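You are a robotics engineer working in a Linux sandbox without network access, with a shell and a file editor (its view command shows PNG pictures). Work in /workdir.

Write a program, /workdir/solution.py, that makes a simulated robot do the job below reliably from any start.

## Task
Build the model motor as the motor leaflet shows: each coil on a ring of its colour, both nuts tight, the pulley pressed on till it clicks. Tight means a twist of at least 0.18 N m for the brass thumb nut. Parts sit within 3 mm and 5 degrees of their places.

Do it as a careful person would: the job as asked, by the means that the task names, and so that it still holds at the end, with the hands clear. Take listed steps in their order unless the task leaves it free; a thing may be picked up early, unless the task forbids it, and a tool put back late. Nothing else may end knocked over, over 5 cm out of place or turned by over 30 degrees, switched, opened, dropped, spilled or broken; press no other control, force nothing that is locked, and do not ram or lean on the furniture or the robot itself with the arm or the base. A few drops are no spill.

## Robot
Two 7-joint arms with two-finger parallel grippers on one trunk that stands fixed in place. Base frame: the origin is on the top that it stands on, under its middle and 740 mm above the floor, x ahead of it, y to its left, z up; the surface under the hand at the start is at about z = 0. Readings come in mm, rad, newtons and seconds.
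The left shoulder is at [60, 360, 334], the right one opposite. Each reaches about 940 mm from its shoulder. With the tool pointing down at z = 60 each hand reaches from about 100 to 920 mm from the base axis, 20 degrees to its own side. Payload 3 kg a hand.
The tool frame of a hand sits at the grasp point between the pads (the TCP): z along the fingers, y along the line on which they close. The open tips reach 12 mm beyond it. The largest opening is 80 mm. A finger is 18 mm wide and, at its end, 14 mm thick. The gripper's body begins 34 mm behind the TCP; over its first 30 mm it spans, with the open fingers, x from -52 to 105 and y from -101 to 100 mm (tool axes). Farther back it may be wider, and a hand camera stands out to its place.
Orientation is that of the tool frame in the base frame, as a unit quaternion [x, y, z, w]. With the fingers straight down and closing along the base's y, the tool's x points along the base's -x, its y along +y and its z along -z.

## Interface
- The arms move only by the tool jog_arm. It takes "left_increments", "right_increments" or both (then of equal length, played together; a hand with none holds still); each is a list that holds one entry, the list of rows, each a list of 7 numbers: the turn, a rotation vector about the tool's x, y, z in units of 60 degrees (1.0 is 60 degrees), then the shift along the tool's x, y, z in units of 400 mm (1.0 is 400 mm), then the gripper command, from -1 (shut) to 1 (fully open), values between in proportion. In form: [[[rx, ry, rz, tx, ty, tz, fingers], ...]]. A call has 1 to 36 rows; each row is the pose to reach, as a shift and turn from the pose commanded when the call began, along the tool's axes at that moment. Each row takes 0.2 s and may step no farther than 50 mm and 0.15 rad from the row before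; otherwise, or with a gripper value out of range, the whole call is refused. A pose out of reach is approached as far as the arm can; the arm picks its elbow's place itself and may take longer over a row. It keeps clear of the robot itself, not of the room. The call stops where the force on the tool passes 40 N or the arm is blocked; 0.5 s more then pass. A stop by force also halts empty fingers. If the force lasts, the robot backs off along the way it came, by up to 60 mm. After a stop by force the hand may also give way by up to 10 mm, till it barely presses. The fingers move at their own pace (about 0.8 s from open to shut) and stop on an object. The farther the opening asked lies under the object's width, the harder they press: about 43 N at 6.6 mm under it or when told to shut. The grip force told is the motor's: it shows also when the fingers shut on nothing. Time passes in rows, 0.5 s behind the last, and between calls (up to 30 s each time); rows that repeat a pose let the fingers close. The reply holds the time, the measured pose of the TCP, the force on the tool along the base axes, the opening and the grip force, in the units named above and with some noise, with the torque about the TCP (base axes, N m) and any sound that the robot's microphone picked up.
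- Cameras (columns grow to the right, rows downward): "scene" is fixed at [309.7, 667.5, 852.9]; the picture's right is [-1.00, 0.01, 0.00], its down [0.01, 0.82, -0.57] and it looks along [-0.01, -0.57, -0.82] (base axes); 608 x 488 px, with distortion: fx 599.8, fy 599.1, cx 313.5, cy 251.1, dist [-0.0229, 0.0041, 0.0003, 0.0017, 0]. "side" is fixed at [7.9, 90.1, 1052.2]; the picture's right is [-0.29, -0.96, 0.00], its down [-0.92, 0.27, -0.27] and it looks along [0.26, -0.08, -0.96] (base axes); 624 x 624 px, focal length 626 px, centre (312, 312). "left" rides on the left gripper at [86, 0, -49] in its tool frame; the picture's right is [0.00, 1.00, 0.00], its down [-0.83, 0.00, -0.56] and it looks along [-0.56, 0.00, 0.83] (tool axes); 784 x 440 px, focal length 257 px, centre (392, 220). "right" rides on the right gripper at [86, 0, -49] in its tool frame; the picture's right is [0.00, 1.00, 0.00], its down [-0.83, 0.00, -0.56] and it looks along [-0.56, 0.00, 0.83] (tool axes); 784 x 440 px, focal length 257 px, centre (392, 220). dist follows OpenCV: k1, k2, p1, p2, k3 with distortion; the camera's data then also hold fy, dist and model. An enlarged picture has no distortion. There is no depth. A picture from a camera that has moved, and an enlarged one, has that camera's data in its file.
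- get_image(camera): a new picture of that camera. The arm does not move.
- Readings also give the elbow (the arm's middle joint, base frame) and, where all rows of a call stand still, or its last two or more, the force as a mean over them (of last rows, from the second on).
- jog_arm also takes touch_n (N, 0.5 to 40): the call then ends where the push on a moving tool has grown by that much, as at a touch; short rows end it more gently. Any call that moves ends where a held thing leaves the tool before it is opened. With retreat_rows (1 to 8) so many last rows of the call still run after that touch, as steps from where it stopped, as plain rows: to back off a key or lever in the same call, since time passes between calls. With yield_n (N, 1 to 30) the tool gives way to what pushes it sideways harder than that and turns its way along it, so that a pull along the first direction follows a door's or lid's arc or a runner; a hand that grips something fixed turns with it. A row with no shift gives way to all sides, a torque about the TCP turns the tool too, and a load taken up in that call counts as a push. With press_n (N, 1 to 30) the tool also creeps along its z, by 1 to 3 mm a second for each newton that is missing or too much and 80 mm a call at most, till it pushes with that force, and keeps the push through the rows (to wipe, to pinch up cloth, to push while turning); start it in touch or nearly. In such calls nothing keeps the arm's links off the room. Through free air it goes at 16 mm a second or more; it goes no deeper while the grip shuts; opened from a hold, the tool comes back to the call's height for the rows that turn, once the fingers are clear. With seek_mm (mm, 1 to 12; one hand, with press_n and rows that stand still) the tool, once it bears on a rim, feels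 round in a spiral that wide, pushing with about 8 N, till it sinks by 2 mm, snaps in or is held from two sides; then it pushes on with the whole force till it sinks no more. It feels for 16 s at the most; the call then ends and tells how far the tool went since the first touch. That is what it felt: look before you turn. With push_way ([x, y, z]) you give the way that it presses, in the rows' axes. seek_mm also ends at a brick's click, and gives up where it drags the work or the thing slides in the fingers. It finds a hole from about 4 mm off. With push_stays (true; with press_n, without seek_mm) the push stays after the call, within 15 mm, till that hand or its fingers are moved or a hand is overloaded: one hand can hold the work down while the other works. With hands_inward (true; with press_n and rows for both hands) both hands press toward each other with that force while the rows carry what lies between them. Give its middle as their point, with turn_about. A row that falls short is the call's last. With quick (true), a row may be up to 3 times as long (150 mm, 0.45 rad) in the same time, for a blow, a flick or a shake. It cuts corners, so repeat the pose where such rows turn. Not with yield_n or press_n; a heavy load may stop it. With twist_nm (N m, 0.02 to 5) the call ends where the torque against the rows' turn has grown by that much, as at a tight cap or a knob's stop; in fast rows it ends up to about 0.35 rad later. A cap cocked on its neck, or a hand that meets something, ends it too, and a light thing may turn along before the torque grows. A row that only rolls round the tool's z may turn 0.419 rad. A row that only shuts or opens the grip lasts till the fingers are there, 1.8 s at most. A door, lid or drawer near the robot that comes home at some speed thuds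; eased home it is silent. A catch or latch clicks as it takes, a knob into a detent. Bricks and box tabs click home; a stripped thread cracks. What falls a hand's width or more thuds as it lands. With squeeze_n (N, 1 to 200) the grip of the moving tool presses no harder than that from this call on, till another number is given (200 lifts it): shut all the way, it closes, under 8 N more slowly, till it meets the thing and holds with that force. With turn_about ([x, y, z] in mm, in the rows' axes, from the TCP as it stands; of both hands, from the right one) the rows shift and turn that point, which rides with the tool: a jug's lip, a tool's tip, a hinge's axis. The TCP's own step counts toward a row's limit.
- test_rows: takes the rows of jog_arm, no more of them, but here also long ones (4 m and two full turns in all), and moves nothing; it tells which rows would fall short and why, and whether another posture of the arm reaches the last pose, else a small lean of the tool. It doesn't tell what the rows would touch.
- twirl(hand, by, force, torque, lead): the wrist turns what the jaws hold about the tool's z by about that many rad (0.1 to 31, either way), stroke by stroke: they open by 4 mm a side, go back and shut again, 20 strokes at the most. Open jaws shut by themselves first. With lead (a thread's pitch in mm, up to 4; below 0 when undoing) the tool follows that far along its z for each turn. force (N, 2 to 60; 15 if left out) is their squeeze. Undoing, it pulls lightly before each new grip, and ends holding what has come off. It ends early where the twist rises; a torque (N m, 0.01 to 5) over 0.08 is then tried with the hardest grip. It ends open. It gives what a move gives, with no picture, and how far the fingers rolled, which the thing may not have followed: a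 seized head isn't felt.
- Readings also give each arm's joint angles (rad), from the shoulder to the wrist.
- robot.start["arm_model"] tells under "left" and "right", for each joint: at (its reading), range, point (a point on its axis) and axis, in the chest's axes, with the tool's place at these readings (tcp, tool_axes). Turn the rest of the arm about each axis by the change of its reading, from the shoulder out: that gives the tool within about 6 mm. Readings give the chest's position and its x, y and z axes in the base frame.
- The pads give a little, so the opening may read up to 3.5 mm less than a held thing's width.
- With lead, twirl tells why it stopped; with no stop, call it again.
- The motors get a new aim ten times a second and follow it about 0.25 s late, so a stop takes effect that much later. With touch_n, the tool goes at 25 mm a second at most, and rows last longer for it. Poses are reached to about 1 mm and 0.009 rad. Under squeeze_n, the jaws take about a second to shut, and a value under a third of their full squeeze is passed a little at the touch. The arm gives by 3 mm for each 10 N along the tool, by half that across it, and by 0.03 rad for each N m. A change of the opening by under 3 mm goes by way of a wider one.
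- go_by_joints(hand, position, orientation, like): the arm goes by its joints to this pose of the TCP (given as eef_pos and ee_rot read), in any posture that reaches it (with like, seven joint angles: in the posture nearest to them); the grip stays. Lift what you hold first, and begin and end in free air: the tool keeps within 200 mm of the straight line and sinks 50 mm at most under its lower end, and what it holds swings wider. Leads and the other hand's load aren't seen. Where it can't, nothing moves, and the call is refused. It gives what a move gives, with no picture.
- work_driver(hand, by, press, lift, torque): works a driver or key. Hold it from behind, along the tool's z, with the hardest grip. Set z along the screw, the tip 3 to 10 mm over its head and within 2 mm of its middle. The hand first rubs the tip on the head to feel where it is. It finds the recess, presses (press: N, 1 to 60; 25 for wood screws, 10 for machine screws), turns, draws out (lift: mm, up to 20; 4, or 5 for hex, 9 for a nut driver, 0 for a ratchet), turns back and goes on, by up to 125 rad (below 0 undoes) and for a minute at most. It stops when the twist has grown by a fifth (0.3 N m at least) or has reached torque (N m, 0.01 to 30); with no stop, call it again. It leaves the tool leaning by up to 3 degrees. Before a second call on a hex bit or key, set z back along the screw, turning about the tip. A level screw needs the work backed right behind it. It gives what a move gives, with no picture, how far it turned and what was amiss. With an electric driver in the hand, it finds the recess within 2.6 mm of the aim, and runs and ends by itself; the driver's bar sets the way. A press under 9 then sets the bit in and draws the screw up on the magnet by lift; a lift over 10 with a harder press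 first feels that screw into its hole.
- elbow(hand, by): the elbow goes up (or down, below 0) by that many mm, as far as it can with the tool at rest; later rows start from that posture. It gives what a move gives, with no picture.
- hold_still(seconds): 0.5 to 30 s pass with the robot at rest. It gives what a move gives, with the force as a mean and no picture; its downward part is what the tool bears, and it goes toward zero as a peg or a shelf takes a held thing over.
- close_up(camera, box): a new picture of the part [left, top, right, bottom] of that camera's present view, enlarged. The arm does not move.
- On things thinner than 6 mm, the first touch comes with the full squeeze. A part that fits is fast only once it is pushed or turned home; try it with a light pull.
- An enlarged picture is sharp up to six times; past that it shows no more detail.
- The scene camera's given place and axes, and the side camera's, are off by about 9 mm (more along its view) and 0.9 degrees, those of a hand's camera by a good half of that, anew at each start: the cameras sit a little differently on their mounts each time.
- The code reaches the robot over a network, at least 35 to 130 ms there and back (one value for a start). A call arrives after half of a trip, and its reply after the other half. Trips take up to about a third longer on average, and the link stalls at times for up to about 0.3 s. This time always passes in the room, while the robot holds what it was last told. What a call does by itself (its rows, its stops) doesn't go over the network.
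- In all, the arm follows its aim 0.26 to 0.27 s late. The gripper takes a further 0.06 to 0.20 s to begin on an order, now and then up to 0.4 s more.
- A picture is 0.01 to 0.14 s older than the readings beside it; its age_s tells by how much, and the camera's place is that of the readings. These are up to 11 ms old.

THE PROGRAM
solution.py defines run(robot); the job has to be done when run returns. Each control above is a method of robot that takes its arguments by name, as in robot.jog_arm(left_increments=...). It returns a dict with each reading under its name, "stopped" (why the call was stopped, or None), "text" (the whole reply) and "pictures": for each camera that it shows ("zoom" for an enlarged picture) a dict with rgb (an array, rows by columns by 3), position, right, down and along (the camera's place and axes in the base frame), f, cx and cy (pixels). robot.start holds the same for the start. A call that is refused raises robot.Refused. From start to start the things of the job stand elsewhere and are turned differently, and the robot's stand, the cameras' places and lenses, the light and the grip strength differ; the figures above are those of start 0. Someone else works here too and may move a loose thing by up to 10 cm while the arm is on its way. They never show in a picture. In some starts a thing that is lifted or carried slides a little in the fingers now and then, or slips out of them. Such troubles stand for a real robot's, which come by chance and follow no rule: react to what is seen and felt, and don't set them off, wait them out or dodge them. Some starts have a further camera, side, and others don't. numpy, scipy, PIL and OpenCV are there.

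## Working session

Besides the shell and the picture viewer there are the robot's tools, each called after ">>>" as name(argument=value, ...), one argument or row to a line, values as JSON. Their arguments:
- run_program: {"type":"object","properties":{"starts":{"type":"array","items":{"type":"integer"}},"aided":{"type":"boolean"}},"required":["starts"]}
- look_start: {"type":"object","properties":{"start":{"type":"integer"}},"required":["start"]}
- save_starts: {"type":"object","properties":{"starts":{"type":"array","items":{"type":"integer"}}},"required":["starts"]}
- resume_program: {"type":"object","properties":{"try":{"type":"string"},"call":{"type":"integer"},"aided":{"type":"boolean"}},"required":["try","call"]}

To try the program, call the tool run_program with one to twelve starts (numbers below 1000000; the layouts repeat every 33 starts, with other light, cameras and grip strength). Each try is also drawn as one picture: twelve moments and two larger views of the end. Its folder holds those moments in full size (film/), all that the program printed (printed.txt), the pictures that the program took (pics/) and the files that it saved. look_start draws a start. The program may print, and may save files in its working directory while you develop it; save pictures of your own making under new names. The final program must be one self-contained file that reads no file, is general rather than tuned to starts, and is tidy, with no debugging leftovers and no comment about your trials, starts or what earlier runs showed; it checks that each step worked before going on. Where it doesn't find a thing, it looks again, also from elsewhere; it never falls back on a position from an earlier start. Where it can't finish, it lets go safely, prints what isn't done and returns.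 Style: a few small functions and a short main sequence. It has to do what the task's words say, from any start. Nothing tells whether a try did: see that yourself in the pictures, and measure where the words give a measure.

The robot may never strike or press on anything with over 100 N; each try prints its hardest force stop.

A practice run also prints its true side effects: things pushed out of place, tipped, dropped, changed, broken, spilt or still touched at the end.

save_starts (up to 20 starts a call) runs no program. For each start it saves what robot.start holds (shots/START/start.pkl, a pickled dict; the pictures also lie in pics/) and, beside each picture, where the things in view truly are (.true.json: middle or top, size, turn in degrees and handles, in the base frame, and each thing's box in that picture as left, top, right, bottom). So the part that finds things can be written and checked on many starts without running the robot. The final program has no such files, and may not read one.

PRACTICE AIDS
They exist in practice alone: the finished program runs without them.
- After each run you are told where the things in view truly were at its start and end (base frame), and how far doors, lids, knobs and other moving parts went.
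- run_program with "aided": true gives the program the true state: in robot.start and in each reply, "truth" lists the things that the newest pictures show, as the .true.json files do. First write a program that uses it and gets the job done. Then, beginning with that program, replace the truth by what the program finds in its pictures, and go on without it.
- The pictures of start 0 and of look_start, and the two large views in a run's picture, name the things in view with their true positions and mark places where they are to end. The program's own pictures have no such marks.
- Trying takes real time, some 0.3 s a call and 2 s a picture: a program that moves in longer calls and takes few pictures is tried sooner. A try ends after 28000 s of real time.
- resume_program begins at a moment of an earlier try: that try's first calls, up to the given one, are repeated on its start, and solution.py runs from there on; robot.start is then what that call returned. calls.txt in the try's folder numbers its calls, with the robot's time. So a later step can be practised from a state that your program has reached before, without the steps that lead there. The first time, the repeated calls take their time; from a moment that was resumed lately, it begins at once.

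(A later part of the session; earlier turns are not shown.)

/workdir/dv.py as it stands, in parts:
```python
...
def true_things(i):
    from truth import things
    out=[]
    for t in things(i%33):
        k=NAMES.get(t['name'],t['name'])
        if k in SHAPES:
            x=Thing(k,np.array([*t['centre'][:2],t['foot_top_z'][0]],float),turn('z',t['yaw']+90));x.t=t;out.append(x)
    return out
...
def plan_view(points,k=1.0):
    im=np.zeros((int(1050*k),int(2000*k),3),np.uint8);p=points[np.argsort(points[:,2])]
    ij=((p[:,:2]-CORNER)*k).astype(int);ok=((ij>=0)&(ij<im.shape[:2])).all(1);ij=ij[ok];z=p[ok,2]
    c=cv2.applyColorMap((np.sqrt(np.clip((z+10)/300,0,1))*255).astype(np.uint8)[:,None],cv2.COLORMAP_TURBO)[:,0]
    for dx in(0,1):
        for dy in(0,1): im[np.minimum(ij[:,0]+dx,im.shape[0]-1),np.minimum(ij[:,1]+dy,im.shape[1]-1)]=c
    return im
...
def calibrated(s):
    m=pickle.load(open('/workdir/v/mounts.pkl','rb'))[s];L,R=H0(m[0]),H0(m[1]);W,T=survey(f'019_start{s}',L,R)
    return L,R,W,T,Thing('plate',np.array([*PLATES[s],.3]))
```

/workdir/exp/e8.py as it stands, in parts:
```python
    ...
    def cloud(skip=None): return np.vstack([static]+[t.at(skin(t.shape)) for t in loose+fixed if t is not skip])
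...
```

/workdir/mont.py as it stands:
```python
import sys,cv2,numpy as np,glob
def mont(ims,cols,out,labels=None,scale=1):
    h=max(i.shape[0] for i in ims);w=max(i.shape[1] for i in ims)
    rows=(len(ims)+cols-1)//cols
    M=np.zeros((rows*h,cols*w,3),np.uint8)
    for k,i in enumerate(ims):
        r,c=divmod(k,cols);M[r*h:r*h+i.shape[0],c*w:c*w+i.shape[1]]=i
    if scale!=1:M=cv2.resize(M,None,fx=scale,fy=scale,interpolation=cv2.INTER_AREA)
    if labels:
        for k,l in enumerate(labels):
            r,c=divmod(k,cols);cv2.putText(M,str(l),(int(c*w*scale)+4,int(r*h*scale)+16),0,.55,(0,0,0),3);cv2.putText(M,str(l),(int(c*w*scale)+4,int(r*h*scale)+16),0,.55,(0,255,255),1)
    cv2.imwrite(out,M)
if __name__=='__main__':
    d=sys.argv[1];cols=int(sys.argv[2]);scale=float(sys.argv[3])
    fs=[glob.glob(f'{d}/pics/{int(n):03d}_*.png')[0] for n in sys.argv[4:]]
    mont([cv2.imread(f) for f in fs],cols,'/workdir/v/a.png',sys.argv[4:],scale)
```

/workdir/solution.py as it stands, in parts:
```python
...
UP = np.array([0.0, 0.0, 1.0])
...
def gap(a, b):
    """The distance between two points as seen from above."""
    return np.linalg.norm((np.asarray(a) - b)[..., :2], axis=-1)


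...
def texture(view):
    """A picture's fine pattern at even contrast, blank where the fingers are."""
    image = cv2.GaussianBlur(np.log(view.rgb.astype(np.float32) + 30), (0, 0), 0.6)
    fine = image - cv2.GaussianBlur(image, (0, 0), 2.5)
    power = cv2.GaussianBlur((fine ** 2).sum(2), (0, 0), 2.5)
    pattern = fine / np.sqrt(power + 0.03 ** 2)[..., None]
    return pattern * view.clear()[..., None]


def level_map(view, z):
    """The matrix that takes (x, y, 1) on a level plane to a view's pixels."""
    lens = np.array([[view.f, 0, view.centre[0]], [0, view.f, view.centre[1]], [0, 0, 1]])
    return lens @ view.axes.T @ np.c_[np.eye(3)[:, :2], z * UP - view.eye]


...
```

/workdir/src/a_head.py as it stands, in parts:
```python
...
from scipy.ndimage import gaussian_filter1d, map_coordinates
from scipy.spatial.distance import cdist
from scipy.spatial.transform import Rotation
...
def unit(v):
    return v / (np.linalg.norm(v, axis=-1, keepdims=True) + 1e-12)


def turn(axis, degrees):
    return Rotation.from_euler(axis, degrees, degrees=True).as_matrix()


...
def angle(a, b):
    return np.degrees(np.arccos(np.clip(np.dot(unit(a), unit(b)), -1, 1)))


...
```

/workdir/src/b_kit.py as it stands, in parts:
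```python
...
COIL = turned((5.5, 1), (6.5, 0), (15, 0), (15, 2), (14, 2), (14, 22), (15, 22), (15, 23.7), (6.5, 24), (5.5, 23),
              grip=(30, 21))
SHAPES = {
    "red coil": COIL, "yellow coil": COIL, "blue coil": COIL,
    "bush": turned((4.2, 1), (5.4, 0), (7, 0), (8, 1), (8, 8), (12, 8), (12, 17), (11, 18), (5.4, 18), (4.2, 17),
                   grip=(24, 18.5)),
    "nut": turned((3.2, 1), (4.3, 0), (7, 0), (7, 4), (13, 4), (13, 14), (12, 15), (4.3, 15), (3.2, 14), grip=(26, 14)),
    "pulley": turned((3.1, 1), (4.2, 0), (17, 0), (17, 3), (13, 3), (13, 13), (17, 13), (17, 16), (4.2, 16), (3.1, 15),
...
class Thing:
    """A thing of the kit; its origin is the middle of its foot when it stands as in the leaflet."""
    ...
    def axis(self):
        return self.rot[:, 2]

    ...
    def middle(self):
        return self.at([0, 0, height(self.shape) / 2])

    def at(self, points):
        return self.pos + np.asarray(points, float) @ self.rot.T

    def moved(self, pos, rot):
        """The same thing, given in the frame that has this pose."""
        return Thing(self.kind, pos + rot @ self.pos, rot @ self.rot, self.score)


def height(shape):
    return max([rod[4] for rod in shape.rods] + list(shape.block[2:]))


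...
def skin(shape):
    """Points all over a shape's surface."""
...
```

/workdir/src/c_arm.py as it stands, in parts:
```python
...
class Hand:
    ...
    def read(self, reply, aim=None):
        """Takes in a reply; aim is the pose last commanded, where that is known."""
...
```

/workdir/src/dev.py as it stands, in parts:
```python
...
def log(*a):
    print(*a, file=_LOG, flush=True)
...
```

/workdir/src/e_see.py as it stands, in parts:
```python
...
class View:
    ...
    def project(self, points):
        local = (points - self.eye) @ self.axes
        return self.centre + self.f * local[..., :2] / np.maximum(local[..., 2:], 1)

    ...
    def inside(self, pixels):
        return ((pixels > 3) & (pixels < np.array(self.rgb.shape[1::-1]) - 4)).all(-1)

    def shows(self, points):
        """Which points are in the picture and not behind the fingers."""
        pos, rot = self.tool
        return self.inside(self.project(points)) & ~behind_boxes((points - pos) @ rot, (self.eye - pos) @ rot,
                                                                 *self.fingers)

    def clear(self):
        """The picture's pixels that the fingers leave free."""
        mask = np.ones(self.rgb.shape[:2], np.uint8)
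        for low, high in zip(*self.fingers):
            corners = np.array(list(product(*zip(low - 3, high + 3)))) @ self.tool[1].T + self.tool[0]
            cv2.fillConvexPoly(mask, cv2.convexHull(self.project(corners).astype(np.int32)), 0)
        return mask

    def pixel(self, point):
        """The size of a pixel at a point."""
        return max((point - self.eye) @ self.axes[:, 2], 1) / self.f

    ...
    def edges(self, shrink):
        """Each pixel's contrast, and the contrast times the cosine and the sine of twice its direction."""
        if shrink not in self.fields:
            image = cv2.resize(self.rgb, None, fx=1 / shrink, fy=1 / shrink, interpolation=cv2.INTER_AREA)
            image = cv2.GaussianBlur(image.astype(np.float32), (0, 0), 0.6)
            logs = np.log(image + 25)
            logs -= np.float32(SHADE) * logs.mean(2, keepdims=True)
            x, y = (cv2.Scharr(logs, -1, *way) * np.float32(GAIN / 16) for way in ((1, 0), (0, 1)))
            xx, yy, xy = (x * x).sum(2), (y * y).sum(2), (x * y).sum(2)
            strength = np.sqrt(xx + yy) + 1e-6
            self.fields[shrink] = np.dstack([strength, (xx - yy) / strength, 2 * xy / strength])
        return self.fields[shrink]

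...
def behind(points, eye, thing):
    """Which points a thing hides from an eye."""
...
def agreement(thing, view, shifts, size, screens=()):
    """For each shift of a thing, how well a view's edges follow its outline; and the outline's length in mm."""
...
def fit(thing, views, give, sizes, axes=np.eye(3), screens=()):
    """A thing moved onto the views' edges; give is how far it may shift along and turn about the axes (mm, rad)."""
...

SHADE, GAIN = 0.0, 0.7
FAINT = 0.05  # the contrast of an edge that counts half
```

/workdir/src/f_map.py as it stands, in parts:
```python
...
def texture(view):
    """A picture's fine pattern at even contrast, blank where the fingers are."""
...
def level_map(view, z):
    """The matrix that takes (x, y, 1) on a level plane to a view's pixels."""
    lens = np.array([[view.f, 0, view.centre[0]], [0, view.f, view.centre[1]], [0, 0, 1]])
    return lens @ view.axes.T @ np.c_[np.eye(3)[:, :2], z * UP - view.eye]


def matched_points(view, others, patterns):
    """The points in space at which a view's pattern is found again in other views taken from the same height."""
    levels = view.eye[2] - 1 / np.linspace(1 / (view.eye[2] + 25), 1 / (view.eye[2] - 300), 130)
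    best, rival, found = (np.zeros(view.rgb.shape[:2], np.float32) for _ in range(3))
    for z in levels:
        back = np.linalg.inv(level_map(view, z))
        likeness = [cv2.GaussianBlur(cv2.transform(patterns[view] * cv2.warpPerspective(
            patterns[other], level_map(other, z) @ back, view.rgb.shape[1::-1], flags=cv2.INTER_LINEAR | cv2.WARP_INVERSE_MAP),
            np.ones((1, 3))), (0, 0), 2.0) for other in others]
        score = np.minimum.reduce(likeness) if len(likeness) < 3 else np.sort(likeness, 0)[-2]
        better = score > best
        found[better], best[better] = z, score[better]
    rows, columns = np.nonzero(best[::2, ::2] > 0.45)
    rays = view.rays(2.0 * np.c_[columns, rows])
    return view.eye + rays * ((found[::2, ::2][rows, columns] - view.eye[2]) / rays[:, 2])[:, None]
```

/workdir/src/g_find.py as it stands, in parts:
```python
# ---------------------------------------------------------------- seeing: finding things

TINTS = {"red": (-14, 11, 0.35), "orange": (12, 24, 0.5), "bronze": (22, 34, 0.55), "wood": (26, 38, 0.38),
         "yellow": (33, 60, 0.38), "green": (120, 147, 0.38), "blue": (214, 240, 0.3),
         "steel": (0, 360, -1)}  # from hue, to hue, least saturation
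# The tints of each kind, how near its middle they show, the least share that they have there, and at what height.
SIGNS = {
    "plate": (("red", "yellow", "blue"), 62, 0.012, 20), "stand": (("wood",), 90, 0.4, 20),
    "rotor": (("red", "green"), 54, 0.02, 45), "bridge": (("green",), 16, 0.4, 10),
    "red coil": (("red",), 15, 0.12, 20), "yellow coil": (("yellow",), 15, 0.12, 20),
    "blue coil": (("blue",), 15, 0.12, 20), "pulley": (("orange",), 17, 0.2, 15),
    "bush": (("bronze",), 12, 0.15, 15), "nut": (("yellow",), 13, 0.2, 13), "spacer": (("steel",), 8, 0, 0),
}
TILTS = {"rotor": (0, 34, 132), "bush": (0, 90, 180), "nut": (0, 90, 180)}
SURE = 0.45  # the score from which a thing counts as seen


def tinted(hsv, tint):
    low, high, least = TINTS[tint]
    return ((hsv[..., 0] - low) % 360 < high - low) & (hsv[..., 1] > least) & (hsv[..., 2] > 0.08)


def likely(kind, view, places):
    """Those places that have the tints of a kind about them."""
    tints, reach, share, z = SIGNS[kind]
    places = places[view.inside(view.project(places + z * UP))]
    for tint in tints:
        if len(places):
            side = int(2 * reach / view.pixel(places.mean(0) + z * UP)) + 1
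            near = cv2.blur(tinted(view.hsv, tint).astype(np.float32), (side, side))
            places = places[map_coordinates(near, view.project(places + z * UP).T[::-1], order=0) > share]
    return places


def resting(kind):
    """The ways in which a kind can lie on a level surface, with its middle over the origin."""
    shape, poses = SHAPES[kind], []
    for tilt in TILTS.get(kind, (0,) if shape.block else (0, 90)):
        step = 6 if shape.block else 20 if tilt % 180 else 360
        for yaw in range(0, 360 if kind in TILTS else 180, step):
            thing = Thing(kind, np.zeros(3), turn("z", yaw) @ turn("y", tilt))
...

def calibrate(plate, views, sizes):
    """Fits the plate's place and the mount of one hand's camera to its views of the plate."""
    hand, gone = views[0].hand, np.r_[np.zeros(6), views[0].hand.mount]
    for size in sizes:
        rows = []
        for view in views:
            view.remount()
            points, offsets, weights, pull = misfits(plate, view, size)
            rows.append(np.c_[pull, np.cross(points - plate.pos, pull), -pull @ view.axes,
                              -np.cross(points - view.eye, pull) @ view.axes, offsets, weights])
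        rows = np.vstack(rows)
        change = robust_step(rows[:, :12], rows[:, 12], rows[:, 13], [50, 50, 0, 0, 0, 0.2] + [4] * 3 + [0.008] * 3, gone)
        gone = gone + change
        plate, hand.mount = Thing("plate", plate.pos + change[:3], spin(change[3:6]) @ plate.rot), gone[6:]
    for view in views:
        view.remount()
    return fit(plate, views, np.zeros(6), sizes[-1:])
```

```bash
cd /workdir && python3 - <<'E'
s=open('/workdir/src/e_see.py').read()
s=s.replace("SHADE, GAIN = 0.0, 0.7\n","")
s=s.replace("np.float32(SHADE) * logs.mean(2, keepdims=True)","0.7 * logs.mean(2, keepdims=True)  # colour counts more than shade")
s=s.replace(" * np.float32(GAIN / 16) for"," / 10 for")
open('/workdir/src/e_see.py','w').write(s)
s=open('/workdir/src/g_find.py').read()
tail=s[s.index('def calibrate'):]
head='''# ---------------------------------------------------------------- seeing: finding things

# From which hue to which, and the least saturation.
TINTS = {"red": (-14, 11, 0.35), "orange": (12, 24, 0.5), "bronze": (20, 34, 0.58), "wood": (26, 38, 0.38),
         "yellow": (33, 60, 0.38), "green": (120, 147, 0.38), "blue": (214, 240, 0.3), "copper": (8, 30, 0.4)}
# For each kind: its tints, how near its middle they show, the least share that each has there, and at what height.
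SIGNS = {
    "plate": (("red", "yellow", "blue"), 62, 0.012, 20), "stand": (("wood",), 90, 0.4, 20),
    "rotor": (("red", "green"), 54, 0.02, 45), "bridge": (("green",), 16, 0.4, 10), "spacer": ((), 8, 0, 30),
    "red coil": (("red",), 15, 0.1, 20), "yellow coil": (("yellow",), 15, 0.1, 20),
    "blue coil": (("blue",), 15, 0.1, 20), "pulley": (("orange",), 17, 0.3, 15),
    "bush": (("bronze",), 12, 0.3, 15), "nut": (("yellow",), 13, 0.3, 13),
}
TILTS = {"rotor": (0, 34, 132), "bush": (0, 90, 180), "nut": (0, 90, 180)}  # of those whose two ends differ
SURE = 0.5  # the score from which a thing counts as seen


def is_small(kind):
    return height(SHAPES[kind]) < 30 and not SHAPES[kind].block


def tinted(hsv, tint):
    low, high, least = TINTS[tint]
    return ((hsv[..., 0] - low) % 360 < high - low) & (hsv[..., 1] > least) & (hsv[..., 2] > 0.06)


def colours(view, points):
    return view.hsv[tuple(np.clip(view.project(points).round().astype(int).T[::-1].T, 0,
                                  np.array(view.rgb.shape[:2]) - 1).T)]


def grid(centre, reach, step):
    x, y = (np.arange(-(r // step), r // step + 1) * step for r in np.broadcast_to(reach, 2))
    return centre + np.stack(np.meshgrid(x, y, [0.0]), -1).reshape(-1, 3)


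def likely(kind, view, places):
    """Those places that have the tints of a kind about them."""
    tints, reach, share, z = SIGNS[kind]
    for tint in tints:
        if len(places):
            side = int(2 * reach / view.pixel(places.mean(0) + z * UP)) + 1
            near = cv2.blur(tinted(view.hsv, tint).astype(np.float32), (side, side))
            places = places[map_coordinates(near, view.project(places + z * UP).T[::-1], order=0) > share]
    return places


def resting(kind):
    """The ways in which a kind can lie on a level surface, with its middle over the origin; the upright one first."""
    shape, poses = SHAPES[kind], []
    for tilt in TILTS.get(kind, (0,) if shape.block else (0, 90)):
        step = 6 if shape.block else 15 if tilt % 180 else 360
        for yaw in range(0, 360 if kind in TILTS else 180, step):
            thing = Thing(kind, np.zeros(3), turn("z", yaw) @ turn("y", tilt))
            thing.pos = -np.r_[thing.middle[:2], thing.at(skin(shape))[:, 2].min()]
            poses.append(thing)
    return poses


def apart(things, least):
    """The best things, without those that lie near a better one."""
    kept = []
    for thing in sorted(things, key=lambda thing: -thing.score):
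        if all(gap(thing.middle, other.middle) > least for other in kept):
            kept.append(thing)
    return kept


def guesses(poses, view, places, size, screens):
    """The poses and places at which a thing's outline follows a view's edges best."""
    side = max(view.eye[2] / 7, 25)
    patches = np.unique(places[:, :3] // [side, side, 5], axis=0, return_inverse=True)[1].ravel()
    for patch in np.unique(patches):
        own = places[patches == patch]
        scores = np.array([agreement(pose.moved(own.mean(0)), view, own - own.mean(0), size, screens)[0]
                           for pose in poses])
        while scores.max() > 0.25:
            pose, place = np.unravel_index(scores.argmax(), scores.shape)
            yield replace(poses[pose].moved(own[place]), score=scores.max())
            scores[:, gap(own, own[place]) < 20] = 0


def overlap(thing, view):
    """How well a small thing covers the patch of its tint (0 to 1), and the shift that would centre it on the patch."""
    points = grid(thing.middle, SIGNS[thing.kind][1] + 9, 1.2)
    points = points[view.shows(points) & (gap(points, thing.middle) < SIGNS[thing.kind][1] + 9)]
    covered, hsv = behind(points + 50 * unit(points - view.eye), view.eye, thing), colours(view, points)
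    patch = tinted(hsv, SIGNS[thing.kind][0][0])
    if patch.sum() < 20 or not covered.any():
        return 0.0, np.zeros(3)
    patch |= tinted(hsv, "copper") & (thing.shape is COIL)
    return (covered & patch).sum() / (covered | patch).sum(), points[patch].mean(0) - points[covered].mean(0)


def settled(thing, views, size, screens=()):
    """A resting thing, fitted to views from a guess that is good to about size."""
    loose = thing.kind == "rotor"
    finest = max(0.3, min(view.pixel(thing.middle) for view in views))
    thing = fit(thing, views, [8, 8, 0.2 + 3 * loose, 0.1 * loose, 0.1 * loose, 0.2],
                [*np.geomspace(max(size, finest), finest, 3), finest], screens=screens)
    if is_small(thing.kind):
        thing.score = (thing.score + np.mean([overlap(thing, view)[0] for view in views])) / 2
    return thing


def examined(guess, views, screens=()):
    """The small thing at a guessed place, in the resting pose that suits the views best."""
    foot = guess.middle * [1, 1, 0] + guess.at(skin(guess.shape))[:, 2].min() * UP
    poses = [pose.moved(foot) for pose in resting(guess.kind)]
    tipped = [pose.moved(overlap(pose, views[0])[1]) for pose in poses if abs(pose.axis[2]) < 0.5]
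    tipped.sort(key=lambda pose: -overlap(pose, views[0])[0])
    poses = [pose for pose in poses if abs(pose.axis[2]) > 0.5] + tipped[:2]
    return max((settled(pose, views, 1.4, screens) for pose in poses), key=lambda thing: thing.score)


def search(kind, views, places, screens=(), upright=False):
    """The things of a kind that views show at some places, the best first; places lie on a grid of 2 mm."""
    size = 2.0 if is_small(kind) or kind == "spacer" else 4.0
    poses = resting(kind)[:1 if upright or is_small(kind) else None]
    places, rough, found = places[(places[:, :2] % size < 2).all(1)], [], []
    for view in views:
        own = places[gap(places * [0, 1, 0], view.eye * [0, 1, 0]) < (110 if len(views) > 4 else np.inf)]
        own = likely(kind, view, own[view.inside(view.project(own + SIGNS[kind][3] * UP))])
        rough += guesses(poses, view, own, size, screens)
    for thing in apart(rough, 10)[:8]:
        best = sorted(views, key=lambda view: gap(view.eye, thing.pos) + 1e3 * ~view.shows(thing.middle[None])[0])[:3]
        found.append(examined(thing, best, screens) if is_small(kind) else settled(thing, best, size, screens))
    return apart(found, 15)


'''
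open('/workdir/src/g_find.py','w').write(head+tail)
s=open('/workdir/src/b_kit.py').read()
s=s.replace("def moved(self, pos, rot):","def moved(self, pos, rot=np.eye(3)):")
open('/workdir/src/b_kit.py','w').write(s)
E
cat > exp/v9.py <<'E'
import sys;sys.path.insert(0,'/workdir')
from dv import *
for s in map(int,sys.argv[1:]):
    L,R,W,T,P=calibrated(s);TT=true_things(s);print('==',s)
    places=grid(np.array([310,P.pos[1],0]),(380,480),2)
    t=time.time();st=search('stand',W,places);print('stand',round(time.time()-t,1),[(round(float(f.score),2)) for f in st[:3]],end=' ')
    def on(t,p,m=0): l=abs((p-t.pos)@t.rot);return (l[:,0]<t.shape.block[0]+m)&(l[:,1]<t.shape.block[1]+m)
    places=places[~on(P,places)];up=on(st[0],places);places[up,2]=20
    for k in SIGNS:
        if k in('plate','stand'):continue
        t=time.time();F=search(k,T,places[up] if k=='spacer' else places if k=='rotor' else places[~up],upright=k=='spacer');o=[]
        if k=='rotor':F=search(k,T,places*[1,1,0])
        for f in F[:3]:
            m=min(TT,key=lambda x:gap(x.t['centre'],f.middle));d=gap(m.t['centre'],f.middle)
            ok=d<3 and m.kind==k;ta=angle(f.axis,UP)
            o.append(f"{f.score:.2f}"+(("" if abs(ta-m.t.get('tilt',0))<3 else f"!t{ta:.0f}") if ok else f"({m.kind})" if d<12 else f"x"))
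        print(f'| {k} {time.time()-t:.1f}s',' '.join(o),end=' ')
    print()
E
python3 exp/v9.py 34 38 40 & python3 exp/v9.py 53 55 > v/o2; wait; cat v/o2
```

```text
== 34
stand 1.8 [0.84, 0.49, 0.49] | rotor 7.1s 0.81 0.31x 0.26x | bridge 0.7s 0.86 0.64x 0.62x | spacer 0.3s 0.74 0.71 0.26x | red coil 0.8s 0.86 0.85 0.30x | yellow coil 0.8s 0.87 0.85 0.61(nut) | blue coil 0.7s 0.78 0.78 0.11x | pulley 0.6s 0.88 0.33x 0.22x | bush 0.8s 0.74!t0 0.73 0.20x | nut 0.7s 0.86 0.83 0.59(yellow coil) 
== 38
stand 2.1 [0.74, 0.54, 0.48] | rotor 7.4s 0.81 0.24x 0.21x | bridge 0.6s 0.85 0.59x 0.59x | spacer 0.3s 0.72 0.65 0.32x | red coil 1.1s 0.88 0.88 0.45x | yellow coil 1.0s 0.84 0.83 0.56(nut) | blue coil 0.6s 0.82 0.80 0.11x | pulley 0.5s 0.90 0.35x 0.22x | bush 1.2s 0.74 0.66 0.34x | nut 0.8s 0.86 0.82 0.57(yellow coil) 
== 40
stand 1.7 [0.82, 0.54, 0.47] | rotor 7.3s 0.76 0.28x 0.25x | bridge 0.6s 0.86 0.61x 0.55x | spacer 0.2s 0.73 0.67 0.23x | red coil 0.9s 0.89 0.88 0.18x | yellow coil 1.1s 0.84 0.80 0.63(nut) | blue coil 0.5s 0.80 0.79 | pulley 0.6s 0.85 0.27x 0.24x | bush 1.0s 0.74 0.61 0.25x | nut 0.9s 0.86 0.84 0.62(yellow coil) 
== 53
stand 2.5 [0.87, 0.5, 0.47] | rotor 8.9s 0.73 0.18x 0.15x | bridge 0.8s 0.83 0.63x 0.59x | spacer 0.3s 0.78 0.72 0.20x | red coil 1.2s 0.90 0.90 0.42x | yellow coil 1.1s 0.87 0.86 0.63(nut) | blue coil 0.4s 0.79 0.77 | pulley 0.6s 0.91 0.29x 0.19x | bush 1.0s 0.80 0.60 0.43(pulley) | nut 0.8s 0.88 0.87 0.64(yellow coil) 
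== 55
stand 2.2 [0.86, 0.52, 0.44] | rotor 7.0s 0.72 0.20x 0.18x | bridge 0.6s 0.80 0.60x 0.59x | spacer 0.2s 0.62 0.55 0.16x | red coil 1.1s 0.68 0.66 0.29x | yellow coil 1.1s 0.83 0.77 0.56(nut) | blue coil 0.9s 0.75 0.59 0.21x | pulley 0.6s 0.84 0.42x 0.24x | bush 1.3s 0.71 0.54 0.35(pulley) | nut 1.2s 0.80 0.72 0.58(yellow coil) 
```

```bash
cd /workdir; python3 - <<'E'
s=open('/workdir/src/f_map.py').read()
a=s.index('def matched_points')
s=s[:a]+'''def matched_points(view, others, patterns):
    """The points (in the camera's axes) at which a view's pattern is found again in others from the same height."""
    levels = view.eye[2] - 1 / np.linspace(1 / (view.eye[2] + 20), 1 / (view.eye[2] - 300), 110)
    best, found = np.zeros((2, *patterns[view][::2, ::2, 0].shape), np.float32)
    for z in levels:
        back, likeness = np.linalg.inv(level_map(view, z)), []
        for other in others:
            warped = cv2.warpPerspective(patterns[other], level_map(other, z) @ back, view.rgb.shape[1::-1],
                                         flags=cv2.INTER_LINEAR | cv2.WARP_INVERSE_MAP)
            product = cv2.pyrDown(cv2.transform(patterns[view] * warped, np.ones((1, 3))))
            likeness.append(cv2.GaussianBlur(product, (0, 0), 0.9))
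        score = (np.sum(likeness, 0) - np.min(likeness, 0)) / (len(others) - 1)
        found[score > best], best = z, np.maximum(best, score)
    rows, columns = np.nonzero(best > 0.36)
    rays = view.rays(2.0 * np.c_[columns, rows])
    return rays * ((found[rows, columns] - view.eye[2]) / rays[:, 2])[:, None] @ view.axes


'''
open('/workdir/src/f_map.py','w').write(s)
E
cat > exp/v5.py <<'E'
import sys;sys.path.insert(0,'/workdir')
from dv import *
for s in map(int,sys.argv[1:]):
    L,R,W,T,P=calibrated(s)
    t=time.time();pat={v:texture(v) for v in W};Q={}
    for k,v in enumerate(W):
        o=sorted([w for w in W if w.hand is v.hand and w is not v],key=lambda w:abs(w.eye[1]-v.eye[1]))[:4]
        Q[k]=matched_points(v,o,pat)
    print(time.time()-t,[len(p) for p in Q.values()])
    pickle.dump(Q,open(f'v/P{s}.pkl','wb'))
    cv2.imwrite(f'v/p{s}.png',plan_view(np.vstack([W[k].eye+q@W[k].axes.T for k,q in Q.items()]),.78))
E
python3 exp/v5.py 34 & python3 exp/v5.py 55; wait; python3 -c "
import cv2,numpy as np
cv2.imwrite('v/a.png',np.vstack([cv2.imread(f'v/p{s}.png')[80:] for s in (34,55)]))"
```

```text
33.92416191101074 [13220, 16194, 17211, 14136, 13159, 13686, 13676, 12125, 8724, 13728, 17687, 19569, 21517, 21437, 23033, 22356, 19737, 15093]
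33.98194766044617 [15375, 18303, 19218, 17335, 16419, 17690, 17778, 16210, 13004, 14227, 17060, 19441, 16911, 14423, 13188, 14794, 13065, 11506]
```

View /workdir/v/a.png

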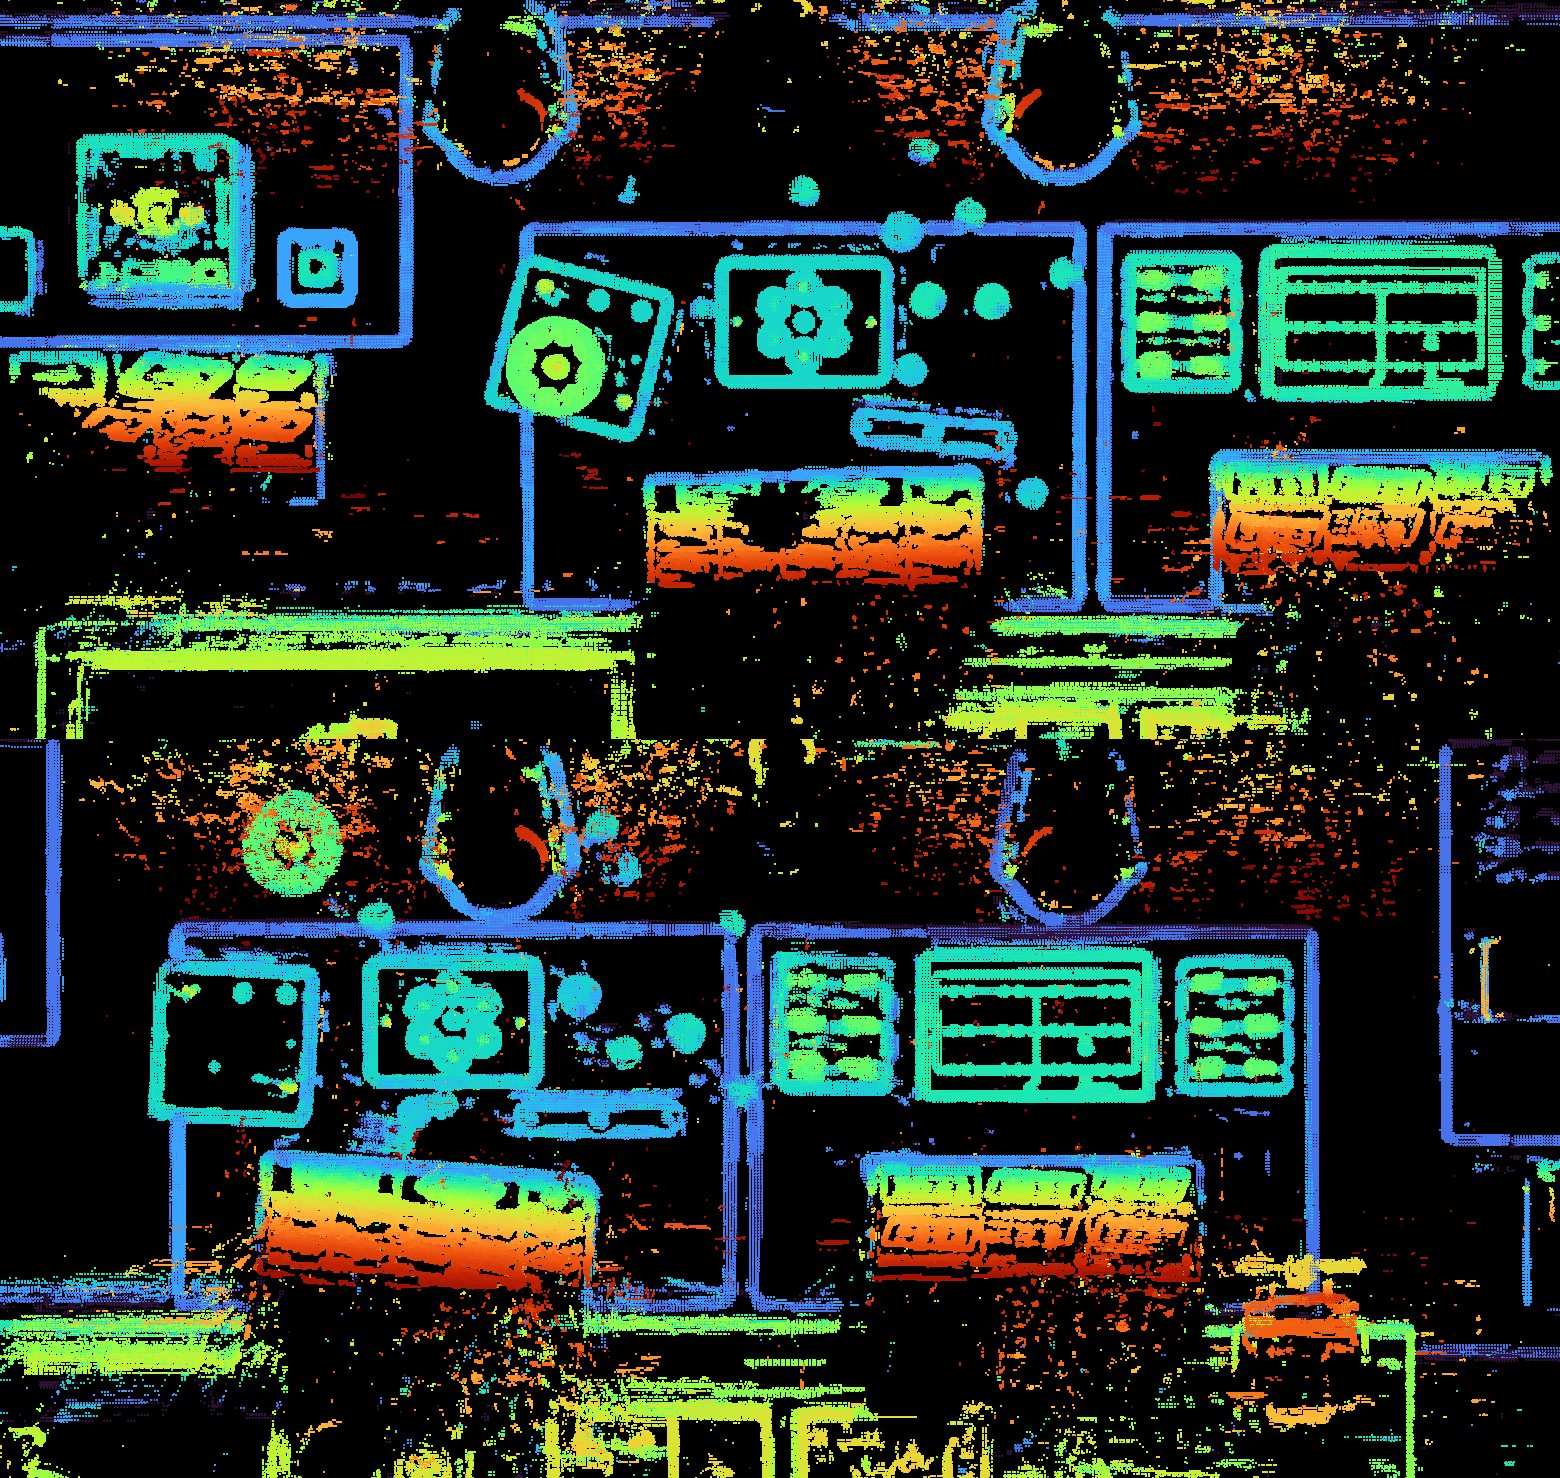

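```bash
cd /workdir && cat > src/f_map.py <<'E'
# ---------------------------------------------------------------- seeing: the heights of the surroundings

CELL, CORNER, CELLS = 8.0, np.array([-160.0, -1000.0]), (130, 250)
FLOOR = -740.0


def texture(view):
    """A picture's fine pattern at even contrast, blank where the fingers are."""
    image = cv2.GaussianBlur(np.log(view.rgb.mean(2, dtype=np.float32) + 30), (0, 0), 0.6)
    fine = image - cv2.GaussianBlur(image, (0, 0), 2.5)
    return fine / np.sqrt(cv2.GaussianBlur(fine ** 2, (0, 0), 2.5) + 0.015 ** 2) * view.clear()


def level_map(view, z):
    """The matrix that takes (x, y, 1) on a level plane to a view's pixels."""
    lens = np.array([[view.f, 0, view.centre[0]], [0, view.f, view.centre[1]], [0, 0, 1]])
    return lens @ view.axes.T @ np.c_[np.eye(3)[:, :2], z * UP - view.eye]


def matched_points(view, others, patterns):
    """The points (in the camera's axes) at which a view's pattern is found again in others from the same height."""
    levels = view.eye[2] - 1 / np.linspace(1 / (view.eye[2] + 20), 1 / (view.eye[2] - 300), 110)
    best, found = np.zeros((2, *patterns[view][::2, ::2].shape), np.float32)
    for z in (FLOOR, *levels):
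        back, likeness = np.linalg.inv(level_map(view, z)), []
        for other in others:
            warped = cv2.warpPerspective(patterns[other], level_map(other, z) @ back, view.rgb.shape[1::-1],
                                         flags=cv2.INTER_LINEAR | cv2.WARP_INVERSE_MAP)
            likeness.append(cv2.GaussianBlur(cv2.pyrDown(patterns[view] * warped), (0, 0), 1.0))
        score = (np.sum(likeness, 0) - np.min(likeness, 0)) / (len(others) - 1)
        found[score > best], best = z, np.maximum(best, score)
    contrast = view.edges(1)[..., 0]
    on_edge = (contrast > 0.6 * cv2.dilate(contrast, np.ones((9, 9), np.uint8)))[::2, ::2]
    rows, columns = np.nonzero((best > 0.36) & on_edge & (found > FLOOR))
    rays = view.rays(2.0 * np.c_[columns, rows])
    return rays * ((found[rows, columns] - view.eye[2]) / rays[:, 2])[:, None] @ view.axes


def relief(views):
    """For each of a row of views, the points in space that it shares with its neighbours."""
    patterns = {view: texture(view) for view in views}
    return {view: matched_points(view, sorted(views, key=lambda v: abs(v.eye[1] - view.eye[1]))[1:5], patterns)
            for view in views}


def agreed_points(reliefs):
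    """The raised points that at least three views found, in the base frame."""
    clouds = [view.eye + points @ view.axes.T for view, points in reliefs.items()]
    clouds = [cloud[cloud[:, 2] > 12] for cloud in clouds]
    points = np.vstack(clouds)
    votes = sum(np.isfinite(KDTree(cloud).query(points, distance_upper_bound=5)[0]) for cloud in clouds)
    return points[votes >= 3]


def obstacles(points, things):
    """A cloud for all that stands about, from seen points; what these show of known things is left out."""
    for thing in things:
        points = points[KDTree(thing.at(skin(thing.shape))).query(points)[0] > 14]
    cells = ((points[:, :2] - CORNER) // CELL).astype(int)
    inside = ((cells >= 0) & (cells < CELLS)).all(1)
    tops, counts = np.zeros((2, *CELLS), np.float32)
    np.maximum.at(tops, tuple(cells[inside].T), points[inside, 2])
    np.add.at(counts, tuple(cells[inside].T), 1)
    tops[cv2.blur(counts, (3, 3)) < 1] = 0
    tops = cv2.morphologyEx(tops, cv2.MORPH_CLOSE, np.ones((5, 5), np.uint8))
    sides = cv2.erode(tops, np.ones((3, 3), np.uint8))
    return np.array([(*(CORNER + CELL * (np.array(cell) + 0.5)), z) for cell in zip(*np.nonzero(tops))
                     for z in np.arange(tops[cell], min(sides[cell] + 8, tops[cell] - 1), -14)]).reshape(-1, 3)


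E
sed -i 's/^from scipy.spatial.distance import cdist/from scipy.spatial import KDTree\nfrom scipy.spatial.distance import cdist/' src/a_head.py
cat > exp/v5.py <<'E'
import sys;sys.path.insert(0,'/workdir')
from dv import *
for s in map(int,sys.argv[1:]):
    L,R,W,T,P=calibrated(s)
    t=time.time();Q=relief(W[:9])|relief(W[9:]);t1=time.time()
    pts=agreed_points(Q)
    st=search('stand',W,grid(np.array([310,P.pos[1],0]),(380,480),2))[0]
    TT=true_things(s)
    TT=[search('rotor',T,grid(t.pos//2*[2,2,0],30,2))[0] if t.kind=='rotor' else t for t in TT]
    C=obstacles(pts,TT+[P,st]);print(round(t1-t),len(pts),len(C))
    pickle.dump((pts,C,st.pos,st.rot),open(f'v/P{s}.pkl','wb'))
    im=plan_view(np.vstack([C+[a,b,0] for a in(-2,2) for b in(-2,2)]),.39)
    for t in TT+[P,st]:
        for p in ((t.at(skin(t.shape))[:,:2]-CORNER)*.39).astype(int): im[p[0],p[1]]=255
    cv2.imwrite(f'v/p{s}.png',im)
E
python3 exp/v5.py 34 38 40 53 & python3 exp/v5.py 55 62 36 52; wait; python3 -c "
import cv2,numpy as np
from mont import mont
S=(34,38,40,53,55,62,36,52)
mont([cv2.imread(f'v/p{s}.png') for s in S],2,'v/a.png',[str(s) for s in S])"
```

```text
19 45250 14074
19 36990 13162
19 53964 13855
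19 49309 13835
19 46179 13912
19 55756 15639
18 55940 13817
19 51391 12471
```

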